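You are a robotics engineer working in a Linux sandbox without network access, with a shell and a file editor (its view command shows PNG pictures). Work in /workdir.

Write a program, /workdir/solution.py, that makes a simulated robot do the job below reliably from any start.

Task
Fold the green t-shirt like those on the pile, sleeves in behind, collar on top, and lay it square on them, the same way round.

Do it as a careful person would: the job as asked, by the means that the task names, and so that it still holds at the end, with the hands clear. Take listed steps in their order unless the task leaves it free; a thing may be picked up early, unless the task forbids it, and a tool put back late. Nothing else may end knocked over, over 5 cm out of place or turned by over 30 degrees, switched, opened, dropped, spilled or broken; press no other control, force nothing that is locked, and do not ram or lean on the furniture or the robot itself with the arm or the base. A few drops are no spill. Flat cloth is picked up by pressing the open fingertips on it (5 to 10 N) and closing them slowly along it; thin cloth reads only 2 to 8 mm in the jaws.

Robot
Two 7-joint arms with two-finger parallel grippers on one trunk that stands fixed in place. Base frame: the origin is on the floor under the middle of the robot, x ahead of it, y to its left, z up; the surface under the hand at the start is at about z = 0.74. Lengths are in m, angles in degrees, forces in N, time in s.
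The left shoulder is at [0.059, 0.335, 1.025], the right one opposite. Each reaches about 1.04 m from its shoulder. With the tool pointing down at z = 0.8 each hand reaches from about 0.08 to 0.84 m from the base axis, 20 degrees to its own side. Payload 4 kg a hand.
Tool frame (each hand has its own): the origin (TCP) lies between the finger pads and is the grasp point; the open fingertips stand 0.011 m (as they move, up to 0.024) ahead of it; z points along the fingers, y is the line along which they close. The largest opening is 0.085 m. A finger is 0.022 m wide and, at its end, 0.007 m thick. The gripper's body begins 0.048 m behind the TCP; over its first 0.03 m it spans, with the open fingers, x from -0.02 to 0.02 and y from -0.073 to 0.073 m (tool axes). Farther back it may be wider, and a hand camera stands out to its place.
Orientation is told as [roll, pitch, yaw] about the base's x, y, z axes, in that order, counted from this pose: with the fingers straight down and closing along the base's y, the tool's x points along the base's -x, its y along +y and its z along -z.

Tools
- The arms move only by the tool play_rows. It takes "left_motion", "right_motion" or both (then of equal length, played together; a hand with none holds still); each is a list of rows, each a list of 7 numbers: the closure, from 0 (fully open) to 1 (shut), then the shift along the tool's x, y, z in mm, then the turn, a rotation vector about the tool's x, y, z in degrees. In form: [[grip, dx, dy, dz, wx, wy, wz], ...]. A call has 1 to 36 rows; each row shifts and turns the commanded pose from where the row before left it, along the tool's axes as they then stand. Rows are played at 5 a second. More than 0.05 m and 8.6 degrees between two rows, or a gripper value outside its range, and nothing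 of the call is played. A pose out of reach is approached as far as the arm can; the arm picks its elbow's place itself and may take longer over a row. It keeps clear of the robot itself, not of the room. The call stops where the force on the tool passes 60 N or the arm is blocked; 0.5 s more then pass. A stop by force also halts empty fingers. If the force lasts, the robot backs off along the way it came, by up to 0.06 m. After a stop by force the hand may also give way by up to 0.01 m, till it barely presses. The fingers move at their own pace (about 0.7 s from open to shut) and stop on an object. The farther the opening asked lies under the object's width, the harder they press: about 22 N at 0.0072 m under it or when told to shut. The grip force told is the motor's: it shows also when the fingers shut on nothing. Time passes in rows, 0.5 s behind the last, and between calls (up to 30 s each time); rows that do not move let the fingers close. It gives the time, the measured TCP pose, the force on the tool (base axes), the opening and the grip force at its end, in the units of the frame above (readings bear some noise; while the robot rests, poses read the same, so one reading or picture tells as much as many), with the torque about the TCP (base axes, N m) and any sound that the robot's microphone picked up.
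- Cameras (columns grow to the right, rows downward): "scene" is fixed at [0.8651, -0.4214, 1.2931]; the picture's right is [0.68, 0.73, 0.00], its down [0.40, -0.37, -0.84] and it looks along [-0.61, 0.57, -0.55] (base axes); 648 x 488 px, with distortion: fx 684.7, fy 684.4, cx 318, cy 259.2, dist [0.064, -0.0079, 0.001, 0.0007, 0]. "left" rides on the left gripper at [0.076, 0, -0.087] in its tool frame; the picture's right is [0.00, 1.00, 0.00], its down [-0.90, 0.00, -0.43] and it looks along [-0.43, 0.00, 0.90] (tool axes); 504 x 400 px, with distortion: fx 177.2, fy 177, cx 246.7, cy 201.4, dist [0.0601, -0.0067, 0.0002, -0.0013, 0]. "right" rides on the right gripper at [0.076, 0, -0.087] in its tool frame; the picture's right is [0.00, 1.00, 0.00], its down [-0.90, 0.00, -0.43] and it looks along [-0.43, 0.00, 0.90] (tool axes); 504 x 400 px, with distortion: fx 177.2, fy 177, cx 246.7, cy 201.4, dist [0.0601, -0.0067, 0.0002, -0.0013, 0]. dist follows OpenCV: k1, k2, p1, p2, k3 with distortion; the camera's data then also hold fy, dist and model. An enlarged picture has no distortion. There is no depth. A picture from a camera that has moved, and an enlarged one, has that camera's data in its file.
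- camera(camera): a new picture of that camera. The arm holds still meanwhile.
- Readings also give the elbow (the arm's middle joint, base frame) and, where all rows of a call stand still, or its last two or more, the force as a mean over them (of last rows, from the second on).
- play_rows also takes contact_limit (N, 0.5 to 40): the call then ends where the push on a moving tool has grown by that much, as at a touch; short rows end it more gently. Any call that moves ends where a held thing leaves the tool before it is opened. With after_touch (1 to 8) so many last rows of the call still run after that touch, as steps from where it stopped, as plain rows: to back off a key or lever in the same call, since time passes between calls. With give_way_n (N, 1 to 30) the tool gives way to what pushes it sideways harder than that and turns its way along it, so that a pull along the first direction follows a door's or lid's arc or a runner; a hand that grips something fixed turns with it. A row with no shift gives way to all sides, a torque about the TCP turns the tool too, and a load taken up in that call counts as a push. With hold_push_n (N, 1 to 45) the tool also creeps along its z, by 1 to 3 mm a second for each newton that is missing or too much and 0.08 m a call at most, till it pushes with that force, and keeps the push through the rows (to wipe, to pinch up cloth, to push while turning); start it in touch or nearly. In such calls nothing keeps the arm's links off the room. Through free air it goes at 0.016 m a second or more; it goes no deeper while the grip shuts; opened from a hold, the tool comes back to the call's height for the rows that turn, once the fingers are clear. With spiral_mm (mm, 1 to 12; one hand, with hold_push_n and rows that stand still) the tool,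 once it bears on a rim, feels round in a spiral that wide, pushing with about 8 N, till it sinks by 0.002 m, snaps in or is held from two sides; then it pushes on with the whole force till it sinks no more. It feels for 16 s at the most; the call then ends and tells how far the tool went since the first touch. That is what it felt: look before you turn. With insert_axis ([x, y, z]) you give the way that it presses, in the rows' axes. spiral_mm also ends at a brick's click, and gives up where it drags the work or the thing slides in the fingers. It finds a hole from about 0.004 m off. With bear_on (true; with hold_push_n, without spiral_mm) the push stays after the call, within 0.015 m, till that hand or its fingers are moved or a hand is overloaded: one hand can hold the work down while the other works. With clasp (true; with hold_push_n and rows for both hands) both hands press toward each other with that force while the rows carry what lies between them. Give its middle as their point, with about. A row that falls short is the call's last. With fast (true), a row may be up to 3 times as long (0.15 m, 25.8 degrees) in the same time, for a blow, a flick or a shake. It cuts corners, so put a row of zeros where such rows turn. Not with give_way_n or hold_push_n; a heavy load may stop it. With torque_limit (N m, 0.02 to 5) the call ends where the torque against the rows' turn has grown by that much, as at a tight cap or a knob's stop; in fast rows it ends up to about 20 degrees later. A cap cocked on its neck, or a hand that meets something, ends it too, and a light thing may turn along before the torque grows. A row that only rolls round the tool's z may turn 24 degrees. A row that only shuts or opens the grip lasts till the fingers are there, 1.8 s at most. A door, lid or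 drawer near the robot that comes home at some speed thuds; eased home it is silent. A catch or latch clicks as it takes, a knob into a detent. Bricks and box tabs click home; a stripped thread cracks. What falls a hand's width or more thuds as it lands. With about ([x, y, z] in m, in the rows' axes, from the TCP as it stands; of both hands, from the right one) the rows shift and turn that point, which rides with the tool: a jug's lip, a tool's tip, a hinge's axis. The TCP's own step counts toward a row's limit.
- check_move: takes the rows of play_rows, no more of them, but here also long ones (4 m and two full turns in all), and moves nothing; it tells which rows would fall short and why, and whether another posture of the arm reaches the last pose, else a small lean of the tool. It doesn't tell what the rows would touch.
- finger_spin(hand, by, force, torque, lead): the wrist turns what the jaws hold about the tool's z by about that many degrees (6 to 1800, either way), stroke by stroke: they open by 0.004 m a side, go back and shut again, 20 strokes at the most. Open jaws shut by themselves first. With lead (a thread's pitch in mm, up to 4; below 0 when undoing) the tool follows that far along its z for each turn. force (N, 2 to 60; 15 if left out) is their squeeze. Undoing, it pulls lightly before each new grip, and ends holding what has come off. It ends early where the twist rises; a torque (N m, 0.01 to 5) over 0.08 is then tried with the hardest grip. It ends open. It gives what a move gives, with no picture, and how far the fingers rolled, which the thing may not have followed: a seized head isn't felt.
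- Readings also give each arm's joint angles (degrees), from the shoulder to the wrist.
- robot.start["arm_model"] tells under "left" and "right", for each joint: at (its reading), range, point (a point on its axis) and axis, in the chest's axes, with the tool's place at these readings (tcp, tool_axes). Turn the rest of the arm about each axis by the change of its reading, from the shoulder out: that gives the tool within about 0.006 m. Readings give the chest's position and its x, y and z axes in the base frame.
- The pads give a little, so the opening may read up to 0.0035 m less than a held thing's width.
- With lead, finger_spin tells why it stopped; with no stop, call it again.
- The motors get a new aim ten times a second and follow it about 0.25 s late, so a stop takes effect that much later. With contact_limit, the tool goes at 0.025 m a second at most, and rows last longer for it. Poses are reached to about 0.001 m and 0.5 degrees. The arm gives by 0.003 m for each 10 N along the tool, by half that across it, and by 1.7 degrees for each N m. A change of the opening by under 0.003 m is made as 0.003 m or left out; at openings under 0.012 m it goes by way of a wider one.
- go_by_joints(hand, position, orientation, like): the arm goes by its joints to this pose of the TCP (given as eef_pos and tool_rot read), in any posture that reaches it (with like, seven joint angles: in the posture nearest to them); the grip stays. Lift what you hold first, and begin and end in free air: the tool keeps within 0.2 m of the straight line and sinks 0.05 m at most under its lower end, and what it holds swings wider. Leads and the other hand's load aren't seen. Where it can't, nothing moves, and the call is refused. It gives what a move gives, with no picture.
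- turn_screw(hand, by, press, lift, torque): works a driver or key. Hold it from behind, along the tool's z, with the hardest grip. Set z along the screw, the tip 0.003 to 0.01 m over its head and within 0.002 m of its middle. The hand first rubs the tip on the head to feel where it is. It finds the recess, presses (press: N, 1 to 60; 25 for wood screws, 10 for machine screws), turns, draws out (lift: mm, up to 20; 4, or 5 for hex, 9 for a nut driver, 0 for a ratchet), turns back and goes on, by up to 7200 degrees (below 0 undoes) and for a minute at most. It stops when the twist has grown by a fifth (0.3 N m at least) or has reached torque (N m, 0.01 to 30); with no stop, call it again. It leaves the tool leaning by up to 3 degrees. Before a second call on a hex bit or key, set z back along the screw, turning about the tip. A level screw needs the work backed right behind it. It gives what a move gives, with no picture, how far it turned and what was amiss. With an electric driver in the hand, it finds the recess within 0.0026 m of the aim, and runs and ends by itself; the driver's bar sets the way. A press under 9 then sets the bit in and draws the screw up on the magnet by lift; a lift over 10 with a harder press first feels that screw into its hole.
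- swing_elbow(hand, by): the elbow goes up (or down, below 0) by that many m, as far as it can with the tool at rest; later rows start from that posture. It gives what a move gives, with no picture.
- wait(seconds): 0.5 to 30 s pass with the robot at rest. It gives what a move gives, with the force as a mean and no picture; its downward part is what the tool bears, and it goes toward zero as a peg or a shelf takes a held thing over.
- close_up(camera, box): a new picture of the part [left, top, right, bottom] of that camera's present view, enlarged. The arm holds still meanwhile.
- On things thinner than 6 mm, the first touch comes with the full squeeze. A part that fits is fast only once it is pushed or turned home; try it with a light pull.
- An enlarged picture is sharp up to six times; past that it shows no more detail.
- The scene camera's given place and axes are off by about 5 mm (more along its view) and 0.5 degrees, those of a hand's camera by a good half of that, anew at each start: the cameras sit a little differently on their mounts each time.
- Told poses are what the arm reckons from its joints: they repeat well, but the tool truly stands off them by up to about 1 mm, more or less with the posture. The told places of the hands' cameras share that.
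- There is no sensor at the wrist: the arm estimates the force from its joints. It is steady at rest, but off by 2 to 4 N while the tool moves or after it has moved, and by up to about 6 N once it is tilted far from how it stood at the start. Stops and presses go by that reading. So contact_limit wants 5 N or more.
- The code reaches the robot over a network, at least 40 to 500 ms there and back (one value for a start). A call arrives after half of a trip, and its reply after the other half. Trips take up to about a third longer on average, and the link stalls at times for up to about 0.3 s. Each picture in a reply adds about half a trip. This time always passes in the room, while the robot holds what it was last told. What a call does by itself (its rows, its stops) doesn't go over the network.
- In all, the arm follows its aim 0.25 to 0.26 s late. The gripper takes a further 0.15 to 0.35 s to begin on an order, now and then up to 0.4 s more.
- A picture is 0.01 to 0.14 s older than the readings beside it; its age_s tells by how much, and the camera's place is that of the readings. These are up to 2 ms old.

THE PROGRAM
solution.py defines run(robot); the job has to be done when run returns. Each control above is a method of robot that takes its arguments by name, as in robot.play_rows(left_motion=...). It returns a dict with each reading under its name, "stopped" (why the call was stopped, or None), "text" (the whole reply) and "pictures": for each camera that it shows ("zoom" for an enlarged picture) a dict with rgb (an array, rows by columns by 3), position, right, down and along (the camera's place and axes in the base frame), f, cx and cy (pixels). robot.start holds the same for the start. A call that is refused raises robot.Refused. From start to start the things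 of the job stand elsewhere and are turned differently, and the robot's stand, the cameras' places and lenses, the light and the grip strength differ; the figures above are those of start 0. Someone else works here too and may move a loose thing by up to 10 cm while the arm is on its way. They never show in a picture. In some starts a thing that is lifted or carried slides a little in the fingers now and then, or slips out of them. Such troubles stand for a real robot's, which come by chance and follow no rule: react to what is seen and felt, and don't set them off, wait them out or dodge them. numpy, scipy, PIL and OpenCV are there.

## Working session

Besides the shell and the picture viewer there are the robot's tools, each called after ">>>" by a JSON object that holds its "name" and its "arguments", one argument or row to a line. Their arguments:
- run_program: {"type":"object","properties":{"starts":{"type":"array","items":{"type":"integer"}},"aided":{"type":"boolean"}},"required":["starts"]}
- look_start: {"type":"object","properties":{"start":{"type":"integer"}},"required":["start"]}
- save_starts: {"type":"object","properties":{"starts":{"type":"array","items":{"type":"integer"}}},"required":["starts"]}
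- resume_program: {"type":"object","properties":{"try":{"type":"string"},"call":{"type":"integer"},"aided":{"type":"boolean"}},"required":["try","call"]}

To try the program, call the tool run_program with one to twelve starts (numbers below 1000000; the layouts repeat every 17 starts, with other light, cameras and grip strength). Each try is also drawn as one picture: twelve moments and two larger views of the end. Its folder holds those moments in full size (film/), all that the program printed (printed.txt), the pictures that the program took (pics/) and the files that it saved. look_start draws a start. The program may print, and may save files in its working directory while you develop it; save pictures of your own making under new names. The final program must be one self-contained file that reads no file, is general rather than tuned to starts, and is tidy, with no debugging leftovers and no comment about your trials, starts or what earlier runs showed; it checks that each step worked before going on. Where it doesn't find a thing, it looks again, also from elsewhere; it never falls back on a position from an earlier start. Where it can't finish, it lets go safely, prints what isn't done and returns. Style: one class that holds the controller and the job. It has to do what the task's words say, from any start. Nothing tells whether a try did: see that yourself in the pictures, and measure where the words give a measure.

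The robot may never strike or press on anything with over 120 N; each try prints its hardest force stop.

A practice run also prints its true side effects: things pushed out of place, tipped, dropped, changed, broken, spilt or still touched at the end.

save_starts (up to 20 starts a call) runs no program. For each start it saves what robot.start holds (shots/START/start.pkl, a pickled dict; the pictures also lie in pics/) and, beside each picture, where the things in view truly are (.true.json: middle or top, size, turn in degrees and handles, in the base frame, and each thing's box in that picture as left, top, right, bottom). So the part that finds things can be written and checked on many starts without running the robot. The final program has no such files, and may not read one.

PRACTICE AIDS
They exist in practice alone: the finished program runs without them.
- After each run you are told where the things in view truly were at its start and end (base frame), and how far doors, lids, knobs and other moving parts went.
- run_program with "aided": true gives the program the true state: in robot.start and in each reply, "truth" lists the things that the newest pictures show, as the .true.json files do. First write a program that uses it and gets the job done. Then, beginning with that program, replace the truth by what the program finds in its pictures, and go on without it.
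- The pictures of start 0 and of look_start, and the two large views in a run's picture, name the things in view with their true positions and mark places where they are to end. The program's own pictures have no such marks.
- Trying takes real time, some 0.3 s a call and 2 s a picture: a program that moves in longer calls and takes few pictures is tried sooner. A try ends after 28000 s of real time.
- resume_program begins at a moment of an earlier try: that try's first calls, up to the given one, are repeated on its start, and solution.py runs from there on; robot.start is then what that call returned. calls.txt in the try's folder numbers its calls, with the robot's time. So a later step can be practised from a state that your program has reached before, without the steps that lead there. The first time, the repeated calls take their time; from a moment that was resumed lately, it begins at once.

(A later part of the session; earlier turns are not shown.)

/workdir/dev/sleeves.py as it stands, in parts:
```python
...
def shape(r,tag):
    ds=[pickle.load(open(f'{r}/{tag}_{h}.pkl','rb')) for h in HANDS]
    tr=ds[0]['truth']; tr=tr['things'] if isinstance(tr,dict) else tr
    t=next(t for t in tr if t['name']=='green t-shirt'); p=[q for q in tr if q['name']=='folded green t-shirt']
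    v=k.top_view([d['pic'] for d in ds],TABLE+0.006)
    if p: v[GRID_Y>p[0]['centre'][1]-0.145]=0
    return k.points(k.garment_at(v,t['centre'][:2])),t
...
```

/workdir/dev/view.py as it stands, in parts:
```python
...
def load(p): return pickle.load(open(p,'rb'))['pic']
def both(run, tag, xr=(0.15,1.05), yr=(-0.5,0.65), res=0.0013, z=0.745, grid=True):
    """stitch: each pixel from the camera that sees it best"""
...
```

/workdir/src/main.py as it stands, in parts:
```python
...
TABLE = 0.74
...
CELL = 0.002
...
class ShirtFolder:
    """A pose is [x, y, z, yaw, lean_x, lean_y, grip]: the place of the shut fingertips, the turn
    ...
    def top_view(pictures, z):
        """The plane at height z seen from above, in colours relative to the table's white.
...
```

```bash
cd /workdir && sed -n 280,372p src/main.py; cat dev/sleeves.py; cat dev/stages.py; cat dev/zoom2.py; cat dev/table.py; cat dev/final.py
```

```text
            depth = np.maximum(rays @ picture["along"], 1e-3)
            x, y = rays @ picture["right"] / depth, rays @ picture["down"] / depth
            k1, k2, p1, p2, k3 = picture.get("dist", np.zeros(5))
            r2 = np.minimum(x * x + y * y, 4.0)
            scale = 1 + k1 * r2 + k2 * r2 ** 2 + k3 * r2 ** 3
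            across = picture["f"] * (x * scale + 2 * p1 * x * y + p2 * (r2 + 2 * x * x))
            down = picture.get("fy", picture["f"]) * (y * scale + p1 * (r2 + 2 * y * y) + 2 * p2 * x * y)
            column, row = across + picture["cx"], down + picture["cy"]
            seen = (column > 1) & (column < rgb.shape[1] - 2) & (row > 1) & (row < rgb.shape[0] - 2)
            seen &= (r2 < 3.6) & (down < 0.6 * np.abs(across))
            distance = np.where(seen, np.linalg.norm(rays[..., :2], axis=2), np.inf)
            better = distance < nearest
            view[better] = cv2.remap(rgb, column.astype(np.float32), row.astype(np.float32), cv2.INTER_LINEAR)[better]
            nearest[better] = distance[better]
        return view

    @staticmethod
    def green(view):
        red, green, blue = np.moveaxis(view, 2, 0)
        mask = (green - red > 0.09 * (green + red + 0.25)) & (green > blue) & (green > 0.12)
        return cv2.morphologyEx(mask.astype(np.uint8), cv2.MORPH_OPEN, np.ones((3, 3), np.uint8))

    def garments(self, view):
        """The filled masks of the green things in view."""
        mask = cv2.morphologyEx(self.green(view), cv2.MORPH_CLOSE, np.ones((3, 3), np.uint8))
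        contours, _ = cv2.findContours(mask, cv2.RETR_EXTERNAL, cv2.CHAIN_APPROX_NONE)
        return [cv2.drawContours(np.zeros_like(mask), [contour], 0, 1, -1) > 0
                for contour in contours if cv2.contourArea(contour) * CELL ** 2 > 0.008]

    def garment_at(self, view, xy):
        """The mask of the green thing that lies most about that place."""
        near = np.hypot(GRID_X - xy[0], GRID_Y - xy[1]) < 0.2
        found = [mask for mask in self.garments(view) if (mask & near).any()]
        if not found:
            raise RuntimeError("no shirt in sight")
        return max(found, key=lambda mask: (mask & near).sum())

    @staticmethod
    def points(mask):
        return np.column_stack([GRID_X[mask], GRID_Y[mask]])

    @staticmethod
    def corner(points, direction):
        """The tip of the shape in that direction."""
        reach = points @ (np.asarray(direction) / np.linalg.norm(direction))
        return points[reach > reach.max() - 0.002].mean(axis=0)

    def sides(self, points, first, last):
        """A long shape's middle line (a point on it, its direction) and width between two values of x."""
        xs = np.arange(first, last, 0.01)
        slices = [points[np.abs(points[:, 0] - x) < CELL, 1] for x in xs]
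        if len(xs) < 3 or min(map(len, slices)) == 0:
            raise RuntimeError("the shirt has not the shape it should have")
        left, right = np.array([[ys.max(), ys.min()] for ys in slices]).T
        slope, offset = np.polyfit(xs, (left + right) / 2, 1)
        along = self.unit(self.bearing((1, slope)))
        return np.array([xs.mean(), offset + slope * xs.mean()]), along, np.median(left - right) * along[0] + CELL

    def survey(self, xy):
        """Pictures from both hands, high up to either side of that place."""
        self.move({hand: self.pose(hand, (xy[0], xy[1] + 0.2 * SIDE[hand]), LOOK_HEIGHT, 90 * SIDE[hand], grip=1.0)
                   for hand in HANDS})
        for hand in HANDS:
            self.set_elbow(hand)
        return [self.picture(hand) for hand in HANDS]

    # ------------------------------------------------------------------ the job

    def find_things(self):
        """Find the shirt, the pile, the table's near edge and the free room beside the pile."""
        pictures = self.survey((0.52, 0.0))
        centre = self.points(self.garment_at(self.top_view(pictures, TABLE), (0.5, 0.0))).mean(axis=0)
        view = self.top_view(pictures + [self.picture_over(centre + (0, 0.3))], TABLE + 0.006)
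        found = sorted(self.garments(view), key=np.count_nonzero)[-2:]
        if len(found) < 2:
            raise RuntimeError("the shirt and the pile are not both in sight")
        shirt, pile = sorted(found, key=lambda mask: GRID_Y[mask].mean())
        centre = self.points(shirt).mean(axis=0)
        self.pile_at = self.points(pile).mean(axis=0)
        covered = cv2.dilate(shirt.astype(np.uint8), np.ones((9, 9), np.uint8)) > 0
        bare = (view.min(axis=2) > 0.55) & (view.min(axis=2) > 0.8 * view.max(axis=2))
        lane = np.abs(GRID_Y[0] - centre[1]) < 0.2
        off_table = ((bare | shirt)[:, lane].mean(axis=1) < 0.5) & (GRID_X[:, 0] < centre[0])
        edge = GRID_X[off_table, 0].max(initial=GRID_X.min())
        self.wall = edge + 0.735
        self.collar_x = max(edge, 0.265)
        self.middle_x = max(edge + 0.26, 0.53)
        clutter = (~bare & ~covered & view.any(axis=2)).astype(np.uint8)
        clutter = cv2.morphologyEx(clutter, cv2.MORPH_OPEN, np.ones((7, 7), np.uint8)) > 0
        band = (GRID_X > self.collar_x + 0.06) & (GRID_X < self.collar_x + 0.25)
        left = np.percentile(GRID_Y[pile], 0.5)
        right = GRID_Y[clutter & band & (GRID_Y < centre[1])].max(initial=left - SLEEVE_SPAN - 0.1)
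        self.room = (right, left)
import sys; sys.path[:0]=['/workdir/src','/workdir/dev']
import glob,pickle,os,ast,re
from main import *
k=ShirtFolder.__new__(ShirtFolder)
def shape(r,tag):
    ds=[pickle.load(open(f'{r}/{tag}_{h}.pkl','rb')) for h in HANDS]
    tr=ds[0]['truth']; tr=tr['things'] if isinstance(tr,dict) else tr
    t=next(t for t in tr if t['name']=='green t-shirt'); p=[q for q in tr if q['name']=='folded green t-shirt']
    v=k.top_view([d['pic'] for d in ds],TABLE+0.006)
    if p: v[GRID_Y>p[0]['centre'][1]-0.145]=0
    return k.points(k.garment_at(v,t['centre'][:2])),t
if __name__=='__main__':
  out=[]
  for r in [r for a in sys.argv[1:] for r in sorted(glob.glob(f'/workdir/runs/{a}*'))]:
    log=open(r+'/log.txt').read()
    ms=[ast.literal_eval(l.split('measure_side')[1].strip()) for l in log.split('\n') if '== measure_side' in l]
    flaps=[re.findall(r'\[ ?([-\d. ]+)\]',a)[0:1]+re.findall(r'\[ ?([-\d. ]+)\]',b)[0:1]+re.findall(r'w(0\.\d+)',a+b) for a,b in re.findall(r'turn_flap.*\n(.*)\n(.*)\n',log)]
    for i,side in enumerate((1,-1)):
        if not os.path.exists(f'{r}/v{5+i}_right.pkl') or len(ms)<=i: continue
        a,ta=shape(r,f'v{4+i}'); b,tb=shape(r,f'v{5+i}'); m=np.array(ms[i]['middle']); al=np.array(ms[i]['along']); ac=k.turned(al,90)*side
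        loc=lambda p:np.column_stack([(p-m)@al,(p-m)@ac]); A,B=loc(a),loc(b); u0=loc(np.array([ta['neck'][:2]]))[0]
        prof=lambda P,us:np.array([P[np.abs(P[:,0]-u0[0]-u)<0.003,1].max(initial=0) for u in us])
        us=np.arange(0.0,0.34,0.005); pa=prof(A,us); step=(pa[:-2]-pa[2:])[35:].max()
        own=loc(np.array([ta['own_corners'][3-i][:2]]))[0]-[u0[0],0]; held=loc(np.array([ms[i]['sleeve']]))[0]-[u0[0],0]
        res=prof(B,[0.06,0.1,0.15,0.2,0.33,0.55]); 
        out.append(dict(r=r[-11:],side=side,pa=pa,step=step,own=own,held=held,res=res,neck=u0[1],w=float(flaps[i][3-i])))
  pickle.dump(out,open('/workdir/dev/sleeves.pkl','wb'))
  for o in sorted(out,key=lambda o:o['step']):
    print(o['r'].replace('start',''),'LR'[o['side']<0],'step %2d tip %3d@%3d'%(1000*o['step'],1000*o['pa'].max(),5*o['pa'].argmax()),'own %3d %3d'%tuple(1000*o['own']),'neck %+3d'%(1000*o['neck']),'w%.1f'%(1000*o['w']),'res',*(1000*o['res']).astype(int))
"""stages.py RUN tag:x0:x1:halfwidth[:z] ... : one row per tag, one column per start"""
import sys; sys.path.insert(0,'/workdir/dev')
from view import *
import glob, os
runs=[os.path.basename(r) for r in sorted(glob.glob(f'/workdir/runs/{sys.argv[1]}*'))]
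N=6 if len(runs)>8 else len(runs); W=min(380,1560//N); rows=[]; allruns=runs
for runs,a in [((allruns[i:i+N]+['x']*N)[:N],a) for a in sys.argv[2:] for i in range(0,len(allruns),N)]:
    t,*b=a.split(':'); b=list(map(float,b)); z=b[3] if len(b)>3 else 0.75; res=2*b[2]/W; row=[]
    for r in runs:
        f=f'/workdir/runs/{r}/{t}_left.pkl'; H=int((b[1]-b[0])/res)-1
        if not os.path.exists(f): row.append(np.zeros((H,W-1,3),'u1')); continue
        d=pickle.load(open(f,'rb')); y=d['pic']['position'][1]-0.124+0.008
        im=both(r,t,xr=b[:2],yr=(y-b[2],y+b[2]),res=res,z=z,grid=False)
        tr=d.get('truth') or []
        for th in (tr['things'] if isinstance(tr,dict) else tr):
            if th['name']=='green t-shirt':
                for c in th['own_corners']+[th['neck']]: cv2.circle(im,(int((y+b[2]-c[1])/res),int((b[1]-c[0])/res)),2,(0,0,255),-1)
        row.append(im[:H,:W-1])
    rows.append(np.hstack(row))
cv2.imwrite('/workdir/pics/o.png',np.vstack(rows))
import sys; sys.path.insert(0,'/workdir/dev')
from view import *
# usage: zoom2.py cols width run:tag:x0:x1:y0:y1[:z] ...   (marks true corners)
cols,W=int(sys.argv[1]),int(sys.argv[2]); ims=[]
for a in sys.argv[3:]:
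    r,t,*b=a.split(':'); b=list(map(float,b)); z=b[4] if len(b)>4 else 0.746
    res=(b[3]-b[2])/W
    im=both(r,t,xr=b[:2],yr=b[2:4],res=res,z=z)
    tr=pickle.load(open(f'/workdir/runs/{r}/{t}_left.pkl','rb')).get('truth') or []
    for th in (tr['things'] if isinstance(tr,dict) else tr):
        if th['name']=='green t-shirt':
            for c in th['own_corners']+[th['neck']]: cv2.circle(im,(int((b[3]-c[1])/res),int((b[1]-c[0])/res)),3,(0,0,255),-1)
    ims.append(im[:,:W-1])
H=max(i.shape[0] for i in ims); ims=[np.vstack([i,np.zeros((H-i.shape[0],)+i.shape[1:],'u1')]) for i in ims]
while len(ims)%cols: ims.append(ims[0]*0)
cv2.imwrite('/workdir/pics/o.png',np.vstack([np.hstack(ims[k:k+cols]) for k in range(0,len(ims),cols)]))
"""table.py RUN..: numbers per start from the true state"""
import sys,pickle,glob,re,ast
import numpy as np
def T(r,tag,name='green t-shirt'):
    try: d=pickle.load(open(f'{r}/{tag}_left.pkl','rb'))
    except Exception: return None
    tr=d['truth'] or []; tr=tr['things'] if isinstance(tr,dict) else tr
    return next((t for t in tr if t['name']==name),None)
for r in [r for a in sys.argv[1:] for r in sorted(glob.glob(f'/workdir/runs/{a}*'))]:
    tags=sorted(int(re.search(r'v(\d+)_',f).group(1)) for f in glob.glob(r+'/v*_left.pkl'))
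    log=open(r+'/log.txt').read()
    if 'Traceback' in log or not tags: print(r[-11:],'failed',log.strip().split('\n')[-1][:90]); continue
    n=tags[-1]; f=T(r,f'v{n}'); p=T(r,f'v{n}','folded green t-shirt'); k=T(r,f'v{n-3}')
    if not f or not p: continue
    outl=[ast.literal_eval(l.split('outline')[1].strip()) for l in log.split('\n') if '== outline' in l]
    a=np.radians(p['yaw']+90); R=np.array([[np.cos(a),np.sin(a)],[-np.sin(a),np.cos(a)]]); loc=lambda q:(R@(np.array(q[:2])-p['centre'][:2])*1000).round().astype(int)
    L=log.split('\n'); i=max(j for j,l in enumerate(L) if l.startswith('pinch')); w=[re.search(r'w(0\.\d+)',L[i+j]).group(1)[3:] for j in (1,2)]
    print(r[-11:],'pk %.3fx%.3f'%(outl[-2]['length'],outl[-2]['width']),'hemgap %3d'%(1000*(k['own_corners'][0][1]-k['own_corners'][1][1])),'hang',*[int(1000*(c[0][1]-c[1][1])) for c in [ast.literal_eval(l.split('own')[1].split('neck')[0].strip()) for l in L if 'held own' in l]],'w',*w,
      '| neck',loc(f['neck']),'hem',loc(f['own_corners'][0]),loc(f['own_corners'][1]),'corn',*[loc(c) for c in f['corners']],'top',f['top_z'],'| %.3fx%.3f'%(outl[-1]['length'],outl[-1]['width']))
"""final.py RUN [RUN..]: last picture over the pile, with the bare pile's outline (white) from the picture before."""
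import sys; sys.path[:0]=['/workdir/dev','/workdir/src']
from view import *
import glob, json, os, re
def pics(run):
    out=[]
    for f in sorted(glob.glob(f'{run}/pics/*_left.json')):
        j=json.load(open(f)); j=j.get('camera',j)
        p={k:(np.array(v,float) if isinstance(v,list) else v) for k,v in j.items()}; p['rgb']=cv2.imread(f[:-4]+'png')[...,::-1]; p['name']=os.path.basename(f)
        out.append(p)
    return out
def mask(im):
    im=cv2.GaussianBlur(im.astype('f4'),(0,0),1.5); w=np.percentile(im.reshape(-1,3),93,axis=0); b,g,r=np.moveaxis(im/w,2,0)
    m=((g-r>0.09*(g+r+0.25))&(g>b)).astype('u1'); c,_=cv2.findContours(m,cv2.RETR_EXTERNAL,cv2.CHAIN_APPROX_NONE)
    return max(c,key=cv2.contourArea)
if __name__=='__main__':
    runs=[r for a in sys.argv[1:] for r in sorted(glob.glob(f'/workdir/runs/{a}*'))]
    ims=[]; res=0.0011
    for r in runs:
        P=[p for p in pics(r) if 'dist' in p]; last=P[-1]; c=last['position'][:2]+(-0.031,0)
        if not glob.glob(r+'/v9_left.pkl') and glob.glob(r+'/log.txt') and 'Traceback' in open(r+'/log.txt').read(): continue
        prev=[p for p in P[:-1] if np.linalg.norm(p['position']-last['position'])<0.05]
        if not prev: print(r,'no pile picture'); continue
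        kw=dict(xr=(c[0]-0.23,c[0]+0.23),yr=(c[1]-0.2,c[1]+0.2),res=res,grid=False)
        a=ortho(prev[-1],0.774,**kw); b=ortho(last,0.795,**kw); ca,cb=mask(a),mask(b)
        b=np.clip((b/np.percentile(b,95))**0.7*240,0,255).astype('u1')
        cv2.drawContours(b,[ca],0,(255,255,255),1)
        (x,y),(w,h),t=cv2.minAreaRect(ca)
        if t>45: t-=90
        if t<-45: t+=90
        R=np.array([[np.cos(np.radians(t)),np.sin(np.radians(t))],[-np.sin(np.radians(t)),np.cos(np.radians(t))]])
        A=(ca[:,0]-(x,y))@R.T*res*1000; B=(cb[:,0]-(x,y))@R.T*res*1000
        d=[A[:,0].min()-B[:,0].min(),B[:,0].max()-A[:,0].max(),A[:,1].min()-B[:,1].min(),B[:,1].max()-A[:,1].max()]
        txt='L%+d R%+d far%+d near%+d'%tuple(d); txt2='%dx%d (%dx%d)'%(*np.ptp(B,axis=0),*np.ptp(A,axis=0))
        name=os.path.basename(r); print(name,txt,txt2)
        for i,s in enumerate((name+' '+txt2,txt)): cv2.putText(b,s,(3,14+i*395),0,.45,(0,0,255),1,cv2.LINE_AA)
        ims.append(b[:415,:360])
    cols=4 if len(ims)>6 or len(ims)==4 else min(3,len(ims))
    if len(ims)>8: cols=(len(ims)+1)//2; ims=[cv2.resize(i,None,fx=260/360*6/cols if cols>4 else 1,fy=260/360*6/cols,interpolation=cv2.INTER_AREA) for i in ims]
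    while len(ims)%cols: ims.append(ims[0]*0)
    cv2.imwrite('/workdir/pics/f.png',np.vstack([np.hstack(ims[k:k+cols]) for k in range(0,len(ims),cols)]))
```

```bash
cd /workdir && python3 dev/zoom2.py 3 520 023_start69:v4:0.2:0.7:-0.45:0.45 023_start70:v4:0.2:0.7:-0.45:0.45 023_start71:v4:0.2:0.7:-0.45:0.45 023_start76:v4:0.2:0.7:-0.45:0.45 023_start63:v4:0.2:0.7:-0.45:0.45 023_start64:v4:0.2:0.7:-0.45:0.45; ls pics | head -30; cat runs/023_start69/log.txt | head -80
```

```text
f.png
m.png
o.png
o1.png
ov.png
ov0.png
ov1.png
ov2.png
ov3.png
s.png
t.png
survey t=3.1 real=2  
     L [0.52  0.2   1.146] [90  2 -1] F [0.1, 0.6, -1.9] w0.0000 [  9  22 -12  56   5  99  71]
     R [ 0.52  -0.2    1.146] [-90   2   1] F [0.0, -0.5, -0.6] w0.0000 [ -5  26 -39  56  17 101  62]
  view 1 own [[0.589, -0.326, 0.742], [0.628, 0.093, 0.741], [0.315, 0.182, 0.75], [0.284, -0.305, 0.777]] neck [0.281, -0.06, 0.742] mid [0.415, -0.084, 0.753] top 0.79
picture_over t=10.2 real=9  
     L [0.385 0.218 1.147] [180   0   0] F [0.3, -0.6, -0.8] w0.0000 [ 17   4  -2  79   0  96 -19]
     R [ 0.52  -0.2    1.146] [-90   2   1] F [-0.9, -1.2, 0.0] w0.0000 [ 10  22 -10  56   4  99  72]
  view 2 own [[0.589, -0.326, 0.742], [0.628, 0.093, 0.741], [0.315, 0.182, 0.75], [0.284, -0.305, 0.777]] neck [0.281, -0.06, 0.742] mid [0.415, -0.084, 0.753] top 0.79
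  == find_things (38641, 2)
quarter_turn t=14.4 real=14  
     L [0.617 0.075 0.887] [266   0   0] F [-0.2, 0.1, -0.8] w0.0448 [  30   48   12   58  -10   75 -105]
     R [ 0.594 -0.302  0.89 ] [-94   0   0] F [-0.9, 0.0, -0.4] w0.0454 [-1 37 -8 79  5 64 79]
pinch t=16.6 real=18  
     L [0.619 0.074 0.747] [266   0   0] F [1.8, 0.3, 1.6] w0.0448 [  30   57   11   67  -11   57 -104]
     R [ 0.594 -0.301  0.746] [-94   0   0] F [0.8, -2.3, 0.2] w0.0454 [ 0 49 -6 87  6 44 78]
pinch t=25.3 real=87  
     L [0.619 0.074 0.742] [266   0   0] F [-2.0, 0.1, 7.0] w0.0058 [  30   57   11   67  -12   56 -103]
     R [ 0.594 -0.301  0.741] [-93   0   0] F [-2.7, -0.5, 6.5] w0.0058 [-1 49 -6 87  6 44 79]
quarter_turn t=33.5 real=169  
     L [ 0.826 -0.132  1.39 ] [180  68 -40] F [-2.0, -1.0, -2.3] w0.0051 [ 32  40   2  29  -2  32 -30]
     R [ 0.393 -0.126  1.389] [-180   30   18] F [0.0, -1.9, -1.7] w0.0051 [  1  -4 -25  50  -4  98 -29]
quarter_turn t=38.4 real=223  
     L [0.749 0.081 0.752] [180   3  -1] F [-0.1, 1.7, 1.4] w0.0051 [ 20  74   2  27  -2  76 -19]
     R [0.31  0.079 0.753] [-180    8   12] F [0.3, -0.6, -0.9] w0.0051 [ 53  38  -9 116  30  13 -87]
let_go t=40.3 real=236  
     L [0.747 0.08  0.831] [180   5  -2] F [0.3, 1.1, 0.7] w0.0352 [ 20  66   2  29  -2  79 -19]
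     R [0.314 0.079 0.833] [-180    9   12] F [-0.3, -2.3, -0.2] w0.0352 [ 45  29 -20 113  26  26 -83]
survey t=44.0 real=243  
     L [0.529 0.17  1.147] [90  3 -1] F [0.4, -0.6, 1.2] w0.0000 [ 10  24 -16  53   7  99  66]
     R [ 0.532 -0.229  1.144] [-90   2   1] F [1.4, -1.4, -0.3] w0.0000 [-19  46 -98  54  56 117  43]
  view 3 own [[0.294, 0.07, 0.743], [0.771, 0.085, 0.749], [0.761, -0.203, 0.741], [0.272, -0.195, 0.742]] neck [0.515, -0.12, 0.742] mid [0.521, -0.089, 0.756] top 0.801
spread t=56.3 real=255  
     L [0.309 0.087 0.84 ] [285   0   0] F [0.8, 0.9, 1.1] w0.0451 [  46   21    2  120   -1   39 -148]
     R [0.756 0.092 0.845] [-125   13   17] F [-1.6, -2.6, -1.1] w0.0451 [26 68 -6 27 -3 66 28]
pinch t=58.1 real=261  
     L [0.309 0.086 0.746] [285   0   0] F [-0.5, 0.5, 2.0] w0.0451 [  46   34    2  126   -3   20 -146]
     R [0.753 0.092 0.75 ] [-125   11   16] F [-0.8, -2.6, -0.1] w0.0451 [26 75 -6 29 -3 59 29]
pinch t=66.5 real=366  
     L [0.311 0.085 0.745] [285   0   0] F [3.3, 1.4, 7.2] w0.0051 [  46   34    2  125   -3   21 -146]
     R [0.754 0.097 0.745] [-125   11   15] F [-1.4, -1.5, 6.9] w0.0045 [27 76 -6 26 -3 61 29]
spread t=77.7 real=491  
     L [0.248 0.124 1.4  ] [195  26 -29] F [-0.2, -2.5, -1.2] w0.0032 [ 44 -19   0  60  -2 100 -60]
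     R [ 0.249 -0.325  1.401] [-215   35    2] F [-1.0, -1.0, -1.4] w0.0038 [ 10 -24   1  56   4 113 -40]
spread t=83.4 real=538  
     L [0.888 0.122 0.753] [195  24  -6] F [0.3, -0.6, 0.9] w0.0032 [ 16  75  10  28 -12  52 -25]
     R [ 0.887 -0.325  0.752] [-215   20    0] F [-1.5, 0.7, -0.7] w0.0038 [  2  75   9  28 -10  57 -33]
let_go t=85.5 real=556  
     L [0.89  0.123 0.834] [195  25  -6] F [-0.1, 0.4, -3.0] w0.0352 [ 16  70  10  27 -11  57 -26]
     R [ 0.89  -0.325  0.835] [-215   22    1] F [-1.0, -2.2, -3.3] w0.0349 [  2  69   8  27 -10  62 -32]
survey t=90.3 real=562  
     L [0.564 0.1   1.146] [90  7 -3] F [-0.1, 0.5, 1.6] w0.0000 [22 30 -6 45  4 98 64]
     R [ 0.564 -0.299  1.145] [-90   4   0] F [-0.4, -1.6, -0.1] w0.0000 [ -3  25 -12  53   6  99  83]
  view 4 own [[0.85, 0.136, 0.753], [0.87, -0.324, 0.75], [0.402, -0.371, 0.753], [0.386, 0.153, 0.754]] neck [0.283, -0.1, 0.742] mid [0.585, -0.099, 0.746] top 0.771
  == measure_side {'middle': [0.708, -0.101], 'along': [1.0, -0.022], 'width': 0.464, 'hem': [0.876, 0.105], 'sleeve': [0.402, 0.175]}
fold_side t=95.8 real=569  
     L [0.883 0.121 0.844] [179  37  -1] F [0.2, 0.3, -1.0] w0.0365 [ 25  61  18  53  -7  32 -14]
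     R [ 0.382 -0.089  0.844] [-131    5    6] F [0.5, -1.5, -1.1] w0.0422 [ 30  22  -8 118   3  33  10]
fold_side t=108.1 real=578  
     L [0.883 0.124 0.806] [179  37  -1] F [-0.8, -0.2, 0.7] w0.0365 [  0  74 -57  52  87  51 -56]
     R [0.39  0.192 0.805] [-131   17   19] F [-0.2, -2.0, -0.6] w0.0422 [ 37  48 -38  98  69  34 -68]
pinch t=109.7 real=585  
     L [0.883 0.122 0.752] [179  37  -1] F [0.8, -1.5, 0.5] w0.0365 [  0  78 -54  54  92  47 -62]
     R [0.388 0.192 0.75 ] [-131   17   19] F [-0.7, -3.8, -2.1] w0.0422 [ 42  51 -30 100  80  27 -80]
pinch t=112.6 real=616  
     L [0.892 0.105 0.749] [178  37  -1] F [0.3, 0.3, 6.8] w0.0045 [  3  80 -54  49  90  47 -59]
     R [0.408 0.183 0.747] [-131   17   20] F [-1.4, -0.1, 6.6] w0.0029 [ 39  51 -29 100  82  25 -79]
turn_flap t=116.8 real=651  
     L [ 0.888 -0.063  0.757] [179  42  -3] F [-1.0, 1.2, 4.9] w0.0038 [ 23  86 -54  27  90  50 -59]
     R [ 0.404 -0.082  0.758] [-231    5    5] F [0.7, -1.4, 3.4] w0.0029 [  17   38  -25  118   36   23 -120]
let_go t=119.8 real=675  
     L [ 0.887 -0.087  0.837] [179  44  -5] F [-0.5, -1.0, -0.4] w0.0352 [ 24  80 -53  27  87  52 -58]
     R [ 0.401 -0.106  0.839] [-231    5    6] F [0.0, -2.0, 0.0] w0.0349 [   5   28  -36  116   25   35 -108]
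fold_side t=122.2 real=678  
     L [0.701 0.099 0.951] [178   2  -1] F [0.1, 0.5, 0.5] w0.0352 [ 10  66 -69  25  62 101 -32]
     R [ 0.42  -0.251  0.899] [-232    0    0] F [-0.7, 1.0, 0.5] w0.0349 [-20  22 -42 110  18  54 -82]
survey t=127.0 real=681  
     L [0.565 0.1   1.147] [90  7 -4] F [-0.1, -0.9, 0.1] w0.0000 [  1  44 -81  42  54 110  42]
     R [ 0.565 -0.3    1.146] [-90   4   0] F [0.8, -0.6, 0.4] w0.0000 [-24  39 -76  50  43 109  61]
  view 5 own [[0.85, -0.111, 0.765], [0.87, -0.324, 0.75], [0.402, -0.371, 0.753], [0.375, -0.093, 0.761]] neck [0.285, -0.1, 0.742] mid [0.584, -0.138, 0.748] top 0.786
  == measure_side {'middle': [0.711, -0.106], 'along': [1.0, -0.027], 'width': 0.362, 'hem': [0.868, -0.316], 'sleeve': [0.394, -0.346]}
```

```bash
cd /workdir && python3 dev/zoom2.py 3 500 023_start69:v4:0.22:0.65:-0.45:0.25 023_start70:v4:0.22:0.65:-0.45:0.4 023_start71:v4:0.22:0.65:-0.45:0.4 023_start76:v4:0.22:0.65:-0.45:0.4 023_start63:v4:0.22:0.65:-0.45:0.4 023_start64:v4:0.22:0.65:-0.45:0.4 && python3 dev/stages.py 023 v4:0.2:0.62:0.38
```

```text
(no output)
```

View /workdir/pics/o.png

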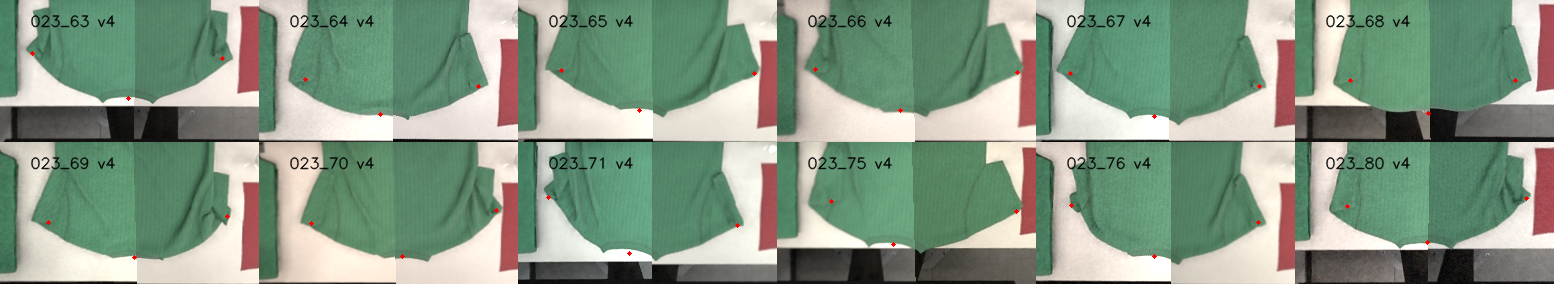

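```bash
cd /workdir && cat > dev/zsl.py <<'E'
import sys; sys.path[:0]=['/workdir/src','/workdir/dev']
from view import *
from sleeves import shape,k,pickle
ims=[]
for a in sys.argv[1:]:
    r,tag,s=a.split(':'); side=1 if s=='L' else -1
    pts,t=shape('/workdir/runs/'+r,tag); c=pts[:,0].min(); ny=t['neck'][1]
    yr=sorted((ny+side*0.05,ny+side*0.37)); xr=(c-0.02,c+0.3); res=0.32/380
    im=both(r,tag,xr=xr,yr=yr,res=res,z=0.748)
    for p in t['own_corners']+[t['neck']]: cv2.circle(im,(int((yr[1]-p[1])/res),int((xr[1]-p[0])/res)),3,(0,0,255),-1)
    ims.append(im[:378,:378])
while len(ims)%4: ims.append(ims[0]*0)
cv2.imwrite('/workdir/pics/o.png',np.vstack([np.hstack(ims[i:i+4]) for i in range(0,len(ims),4)]))
E
python3 dev/zsl.py 023_start69:v4:R 023_start70:v4:R 023_start71:v4:L 023_start76:v4:L 023_start63:v4:L 023_start63:v4:R 023_start80:v4:R 022_start57:v4:R 020_start42:v4:L 023_start75:v4:R 023_start65:v4:L 023_start66:v4:L
```

```text
(no output)
```

View /workdir/pics/o.png

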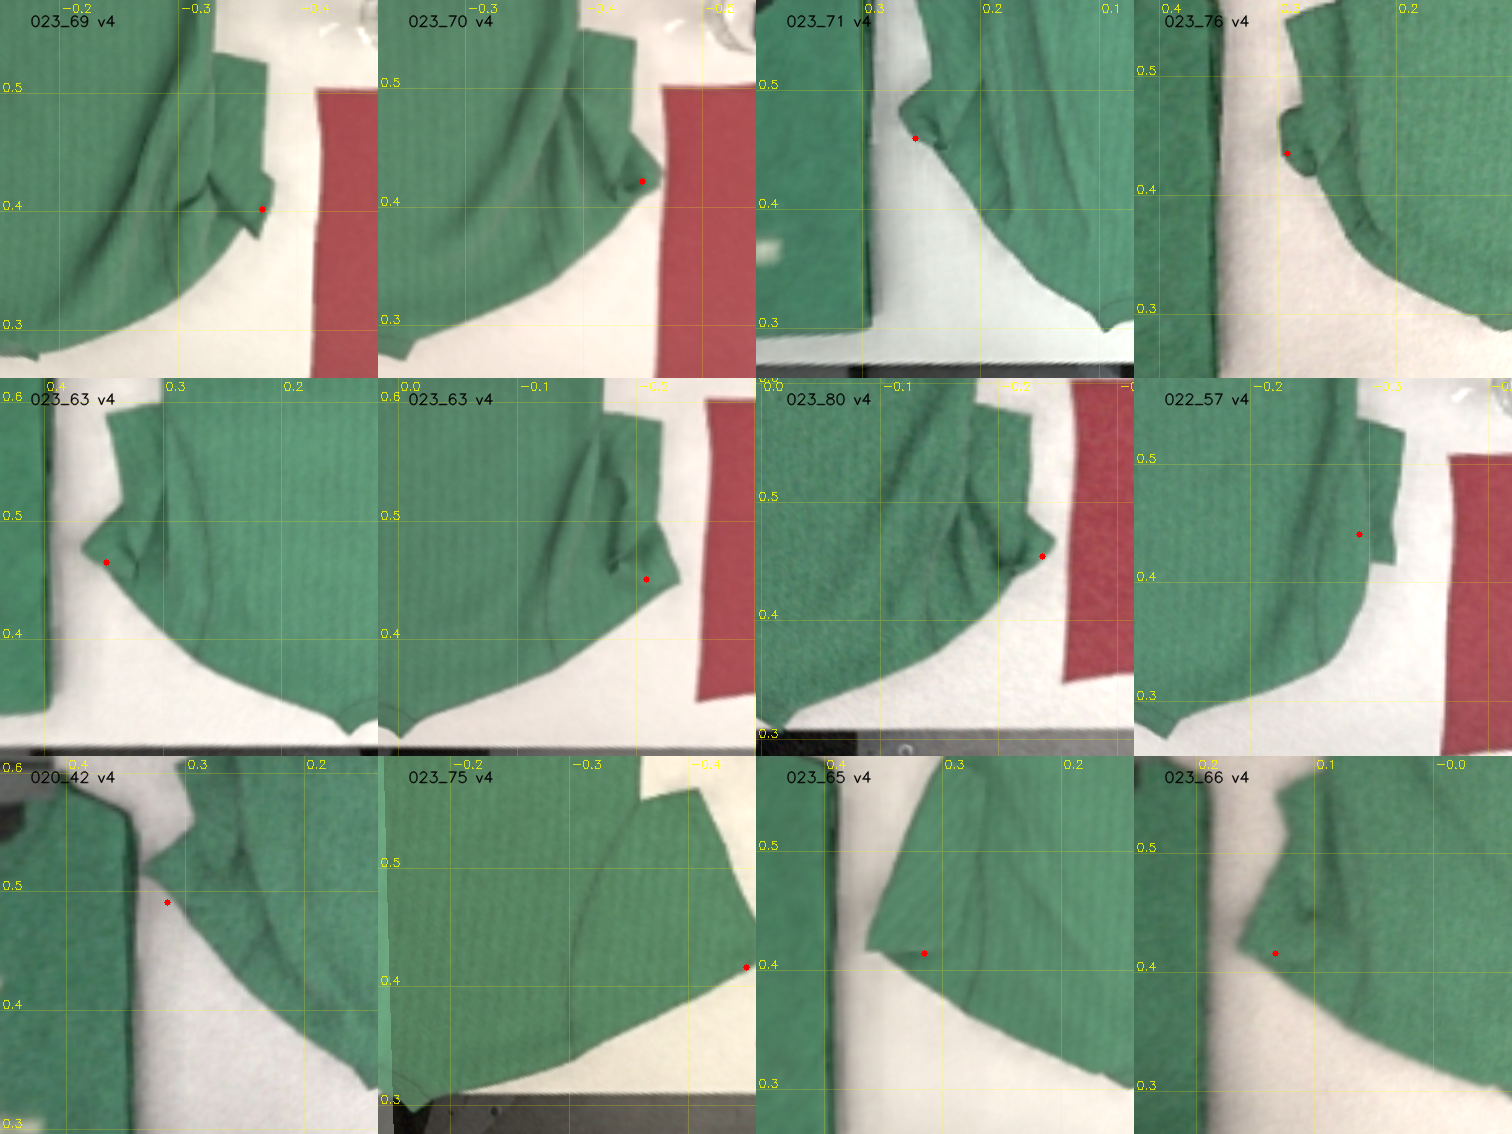

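```bash
cd /workdir && cat > dev/walls.py <<'E'
import sys; sys.path[:0]=['/workdir/src','/workdir/dev']
import glob,pickle
from main import *
import main
k=ShirtFolder.__new__(ShirtFolder)
main.GRID_X,main.GRID_Y=np.meshgrid(np.arange(0.1,1.25,CELL),np.arange(-0.7,0.8,CELL),indexing="ij")
ims=[]
for r in sorted(glob.glob('/workdir/runs/023*'))[:8]:
    v=k.top_view([pickle.load(open(f'{r}/{t}.pkl','rb'))['pic'] for t in ('v1_left','v1_right','v2_left')],TABLE)
    im=np.ascontiguousarray((np.clip(v,0,1.1)[::-1,::-1,::-1]*230).astype('u1')); cv2.putText(im,r[-7:],(5,20),0,.7,(0,0,255),2)
    ims.append(cv2.resize(im,None,fx=.52,fy=.52,interpolation=cv2.INTER_AREA))
cv2.imwrite('/workdir/pics/o.png',np.vstack([np.hstack(ims[:4]),np.hstack(ims[4:])]))
E
python3 dev/walls.py
```

```text
(no output)
```

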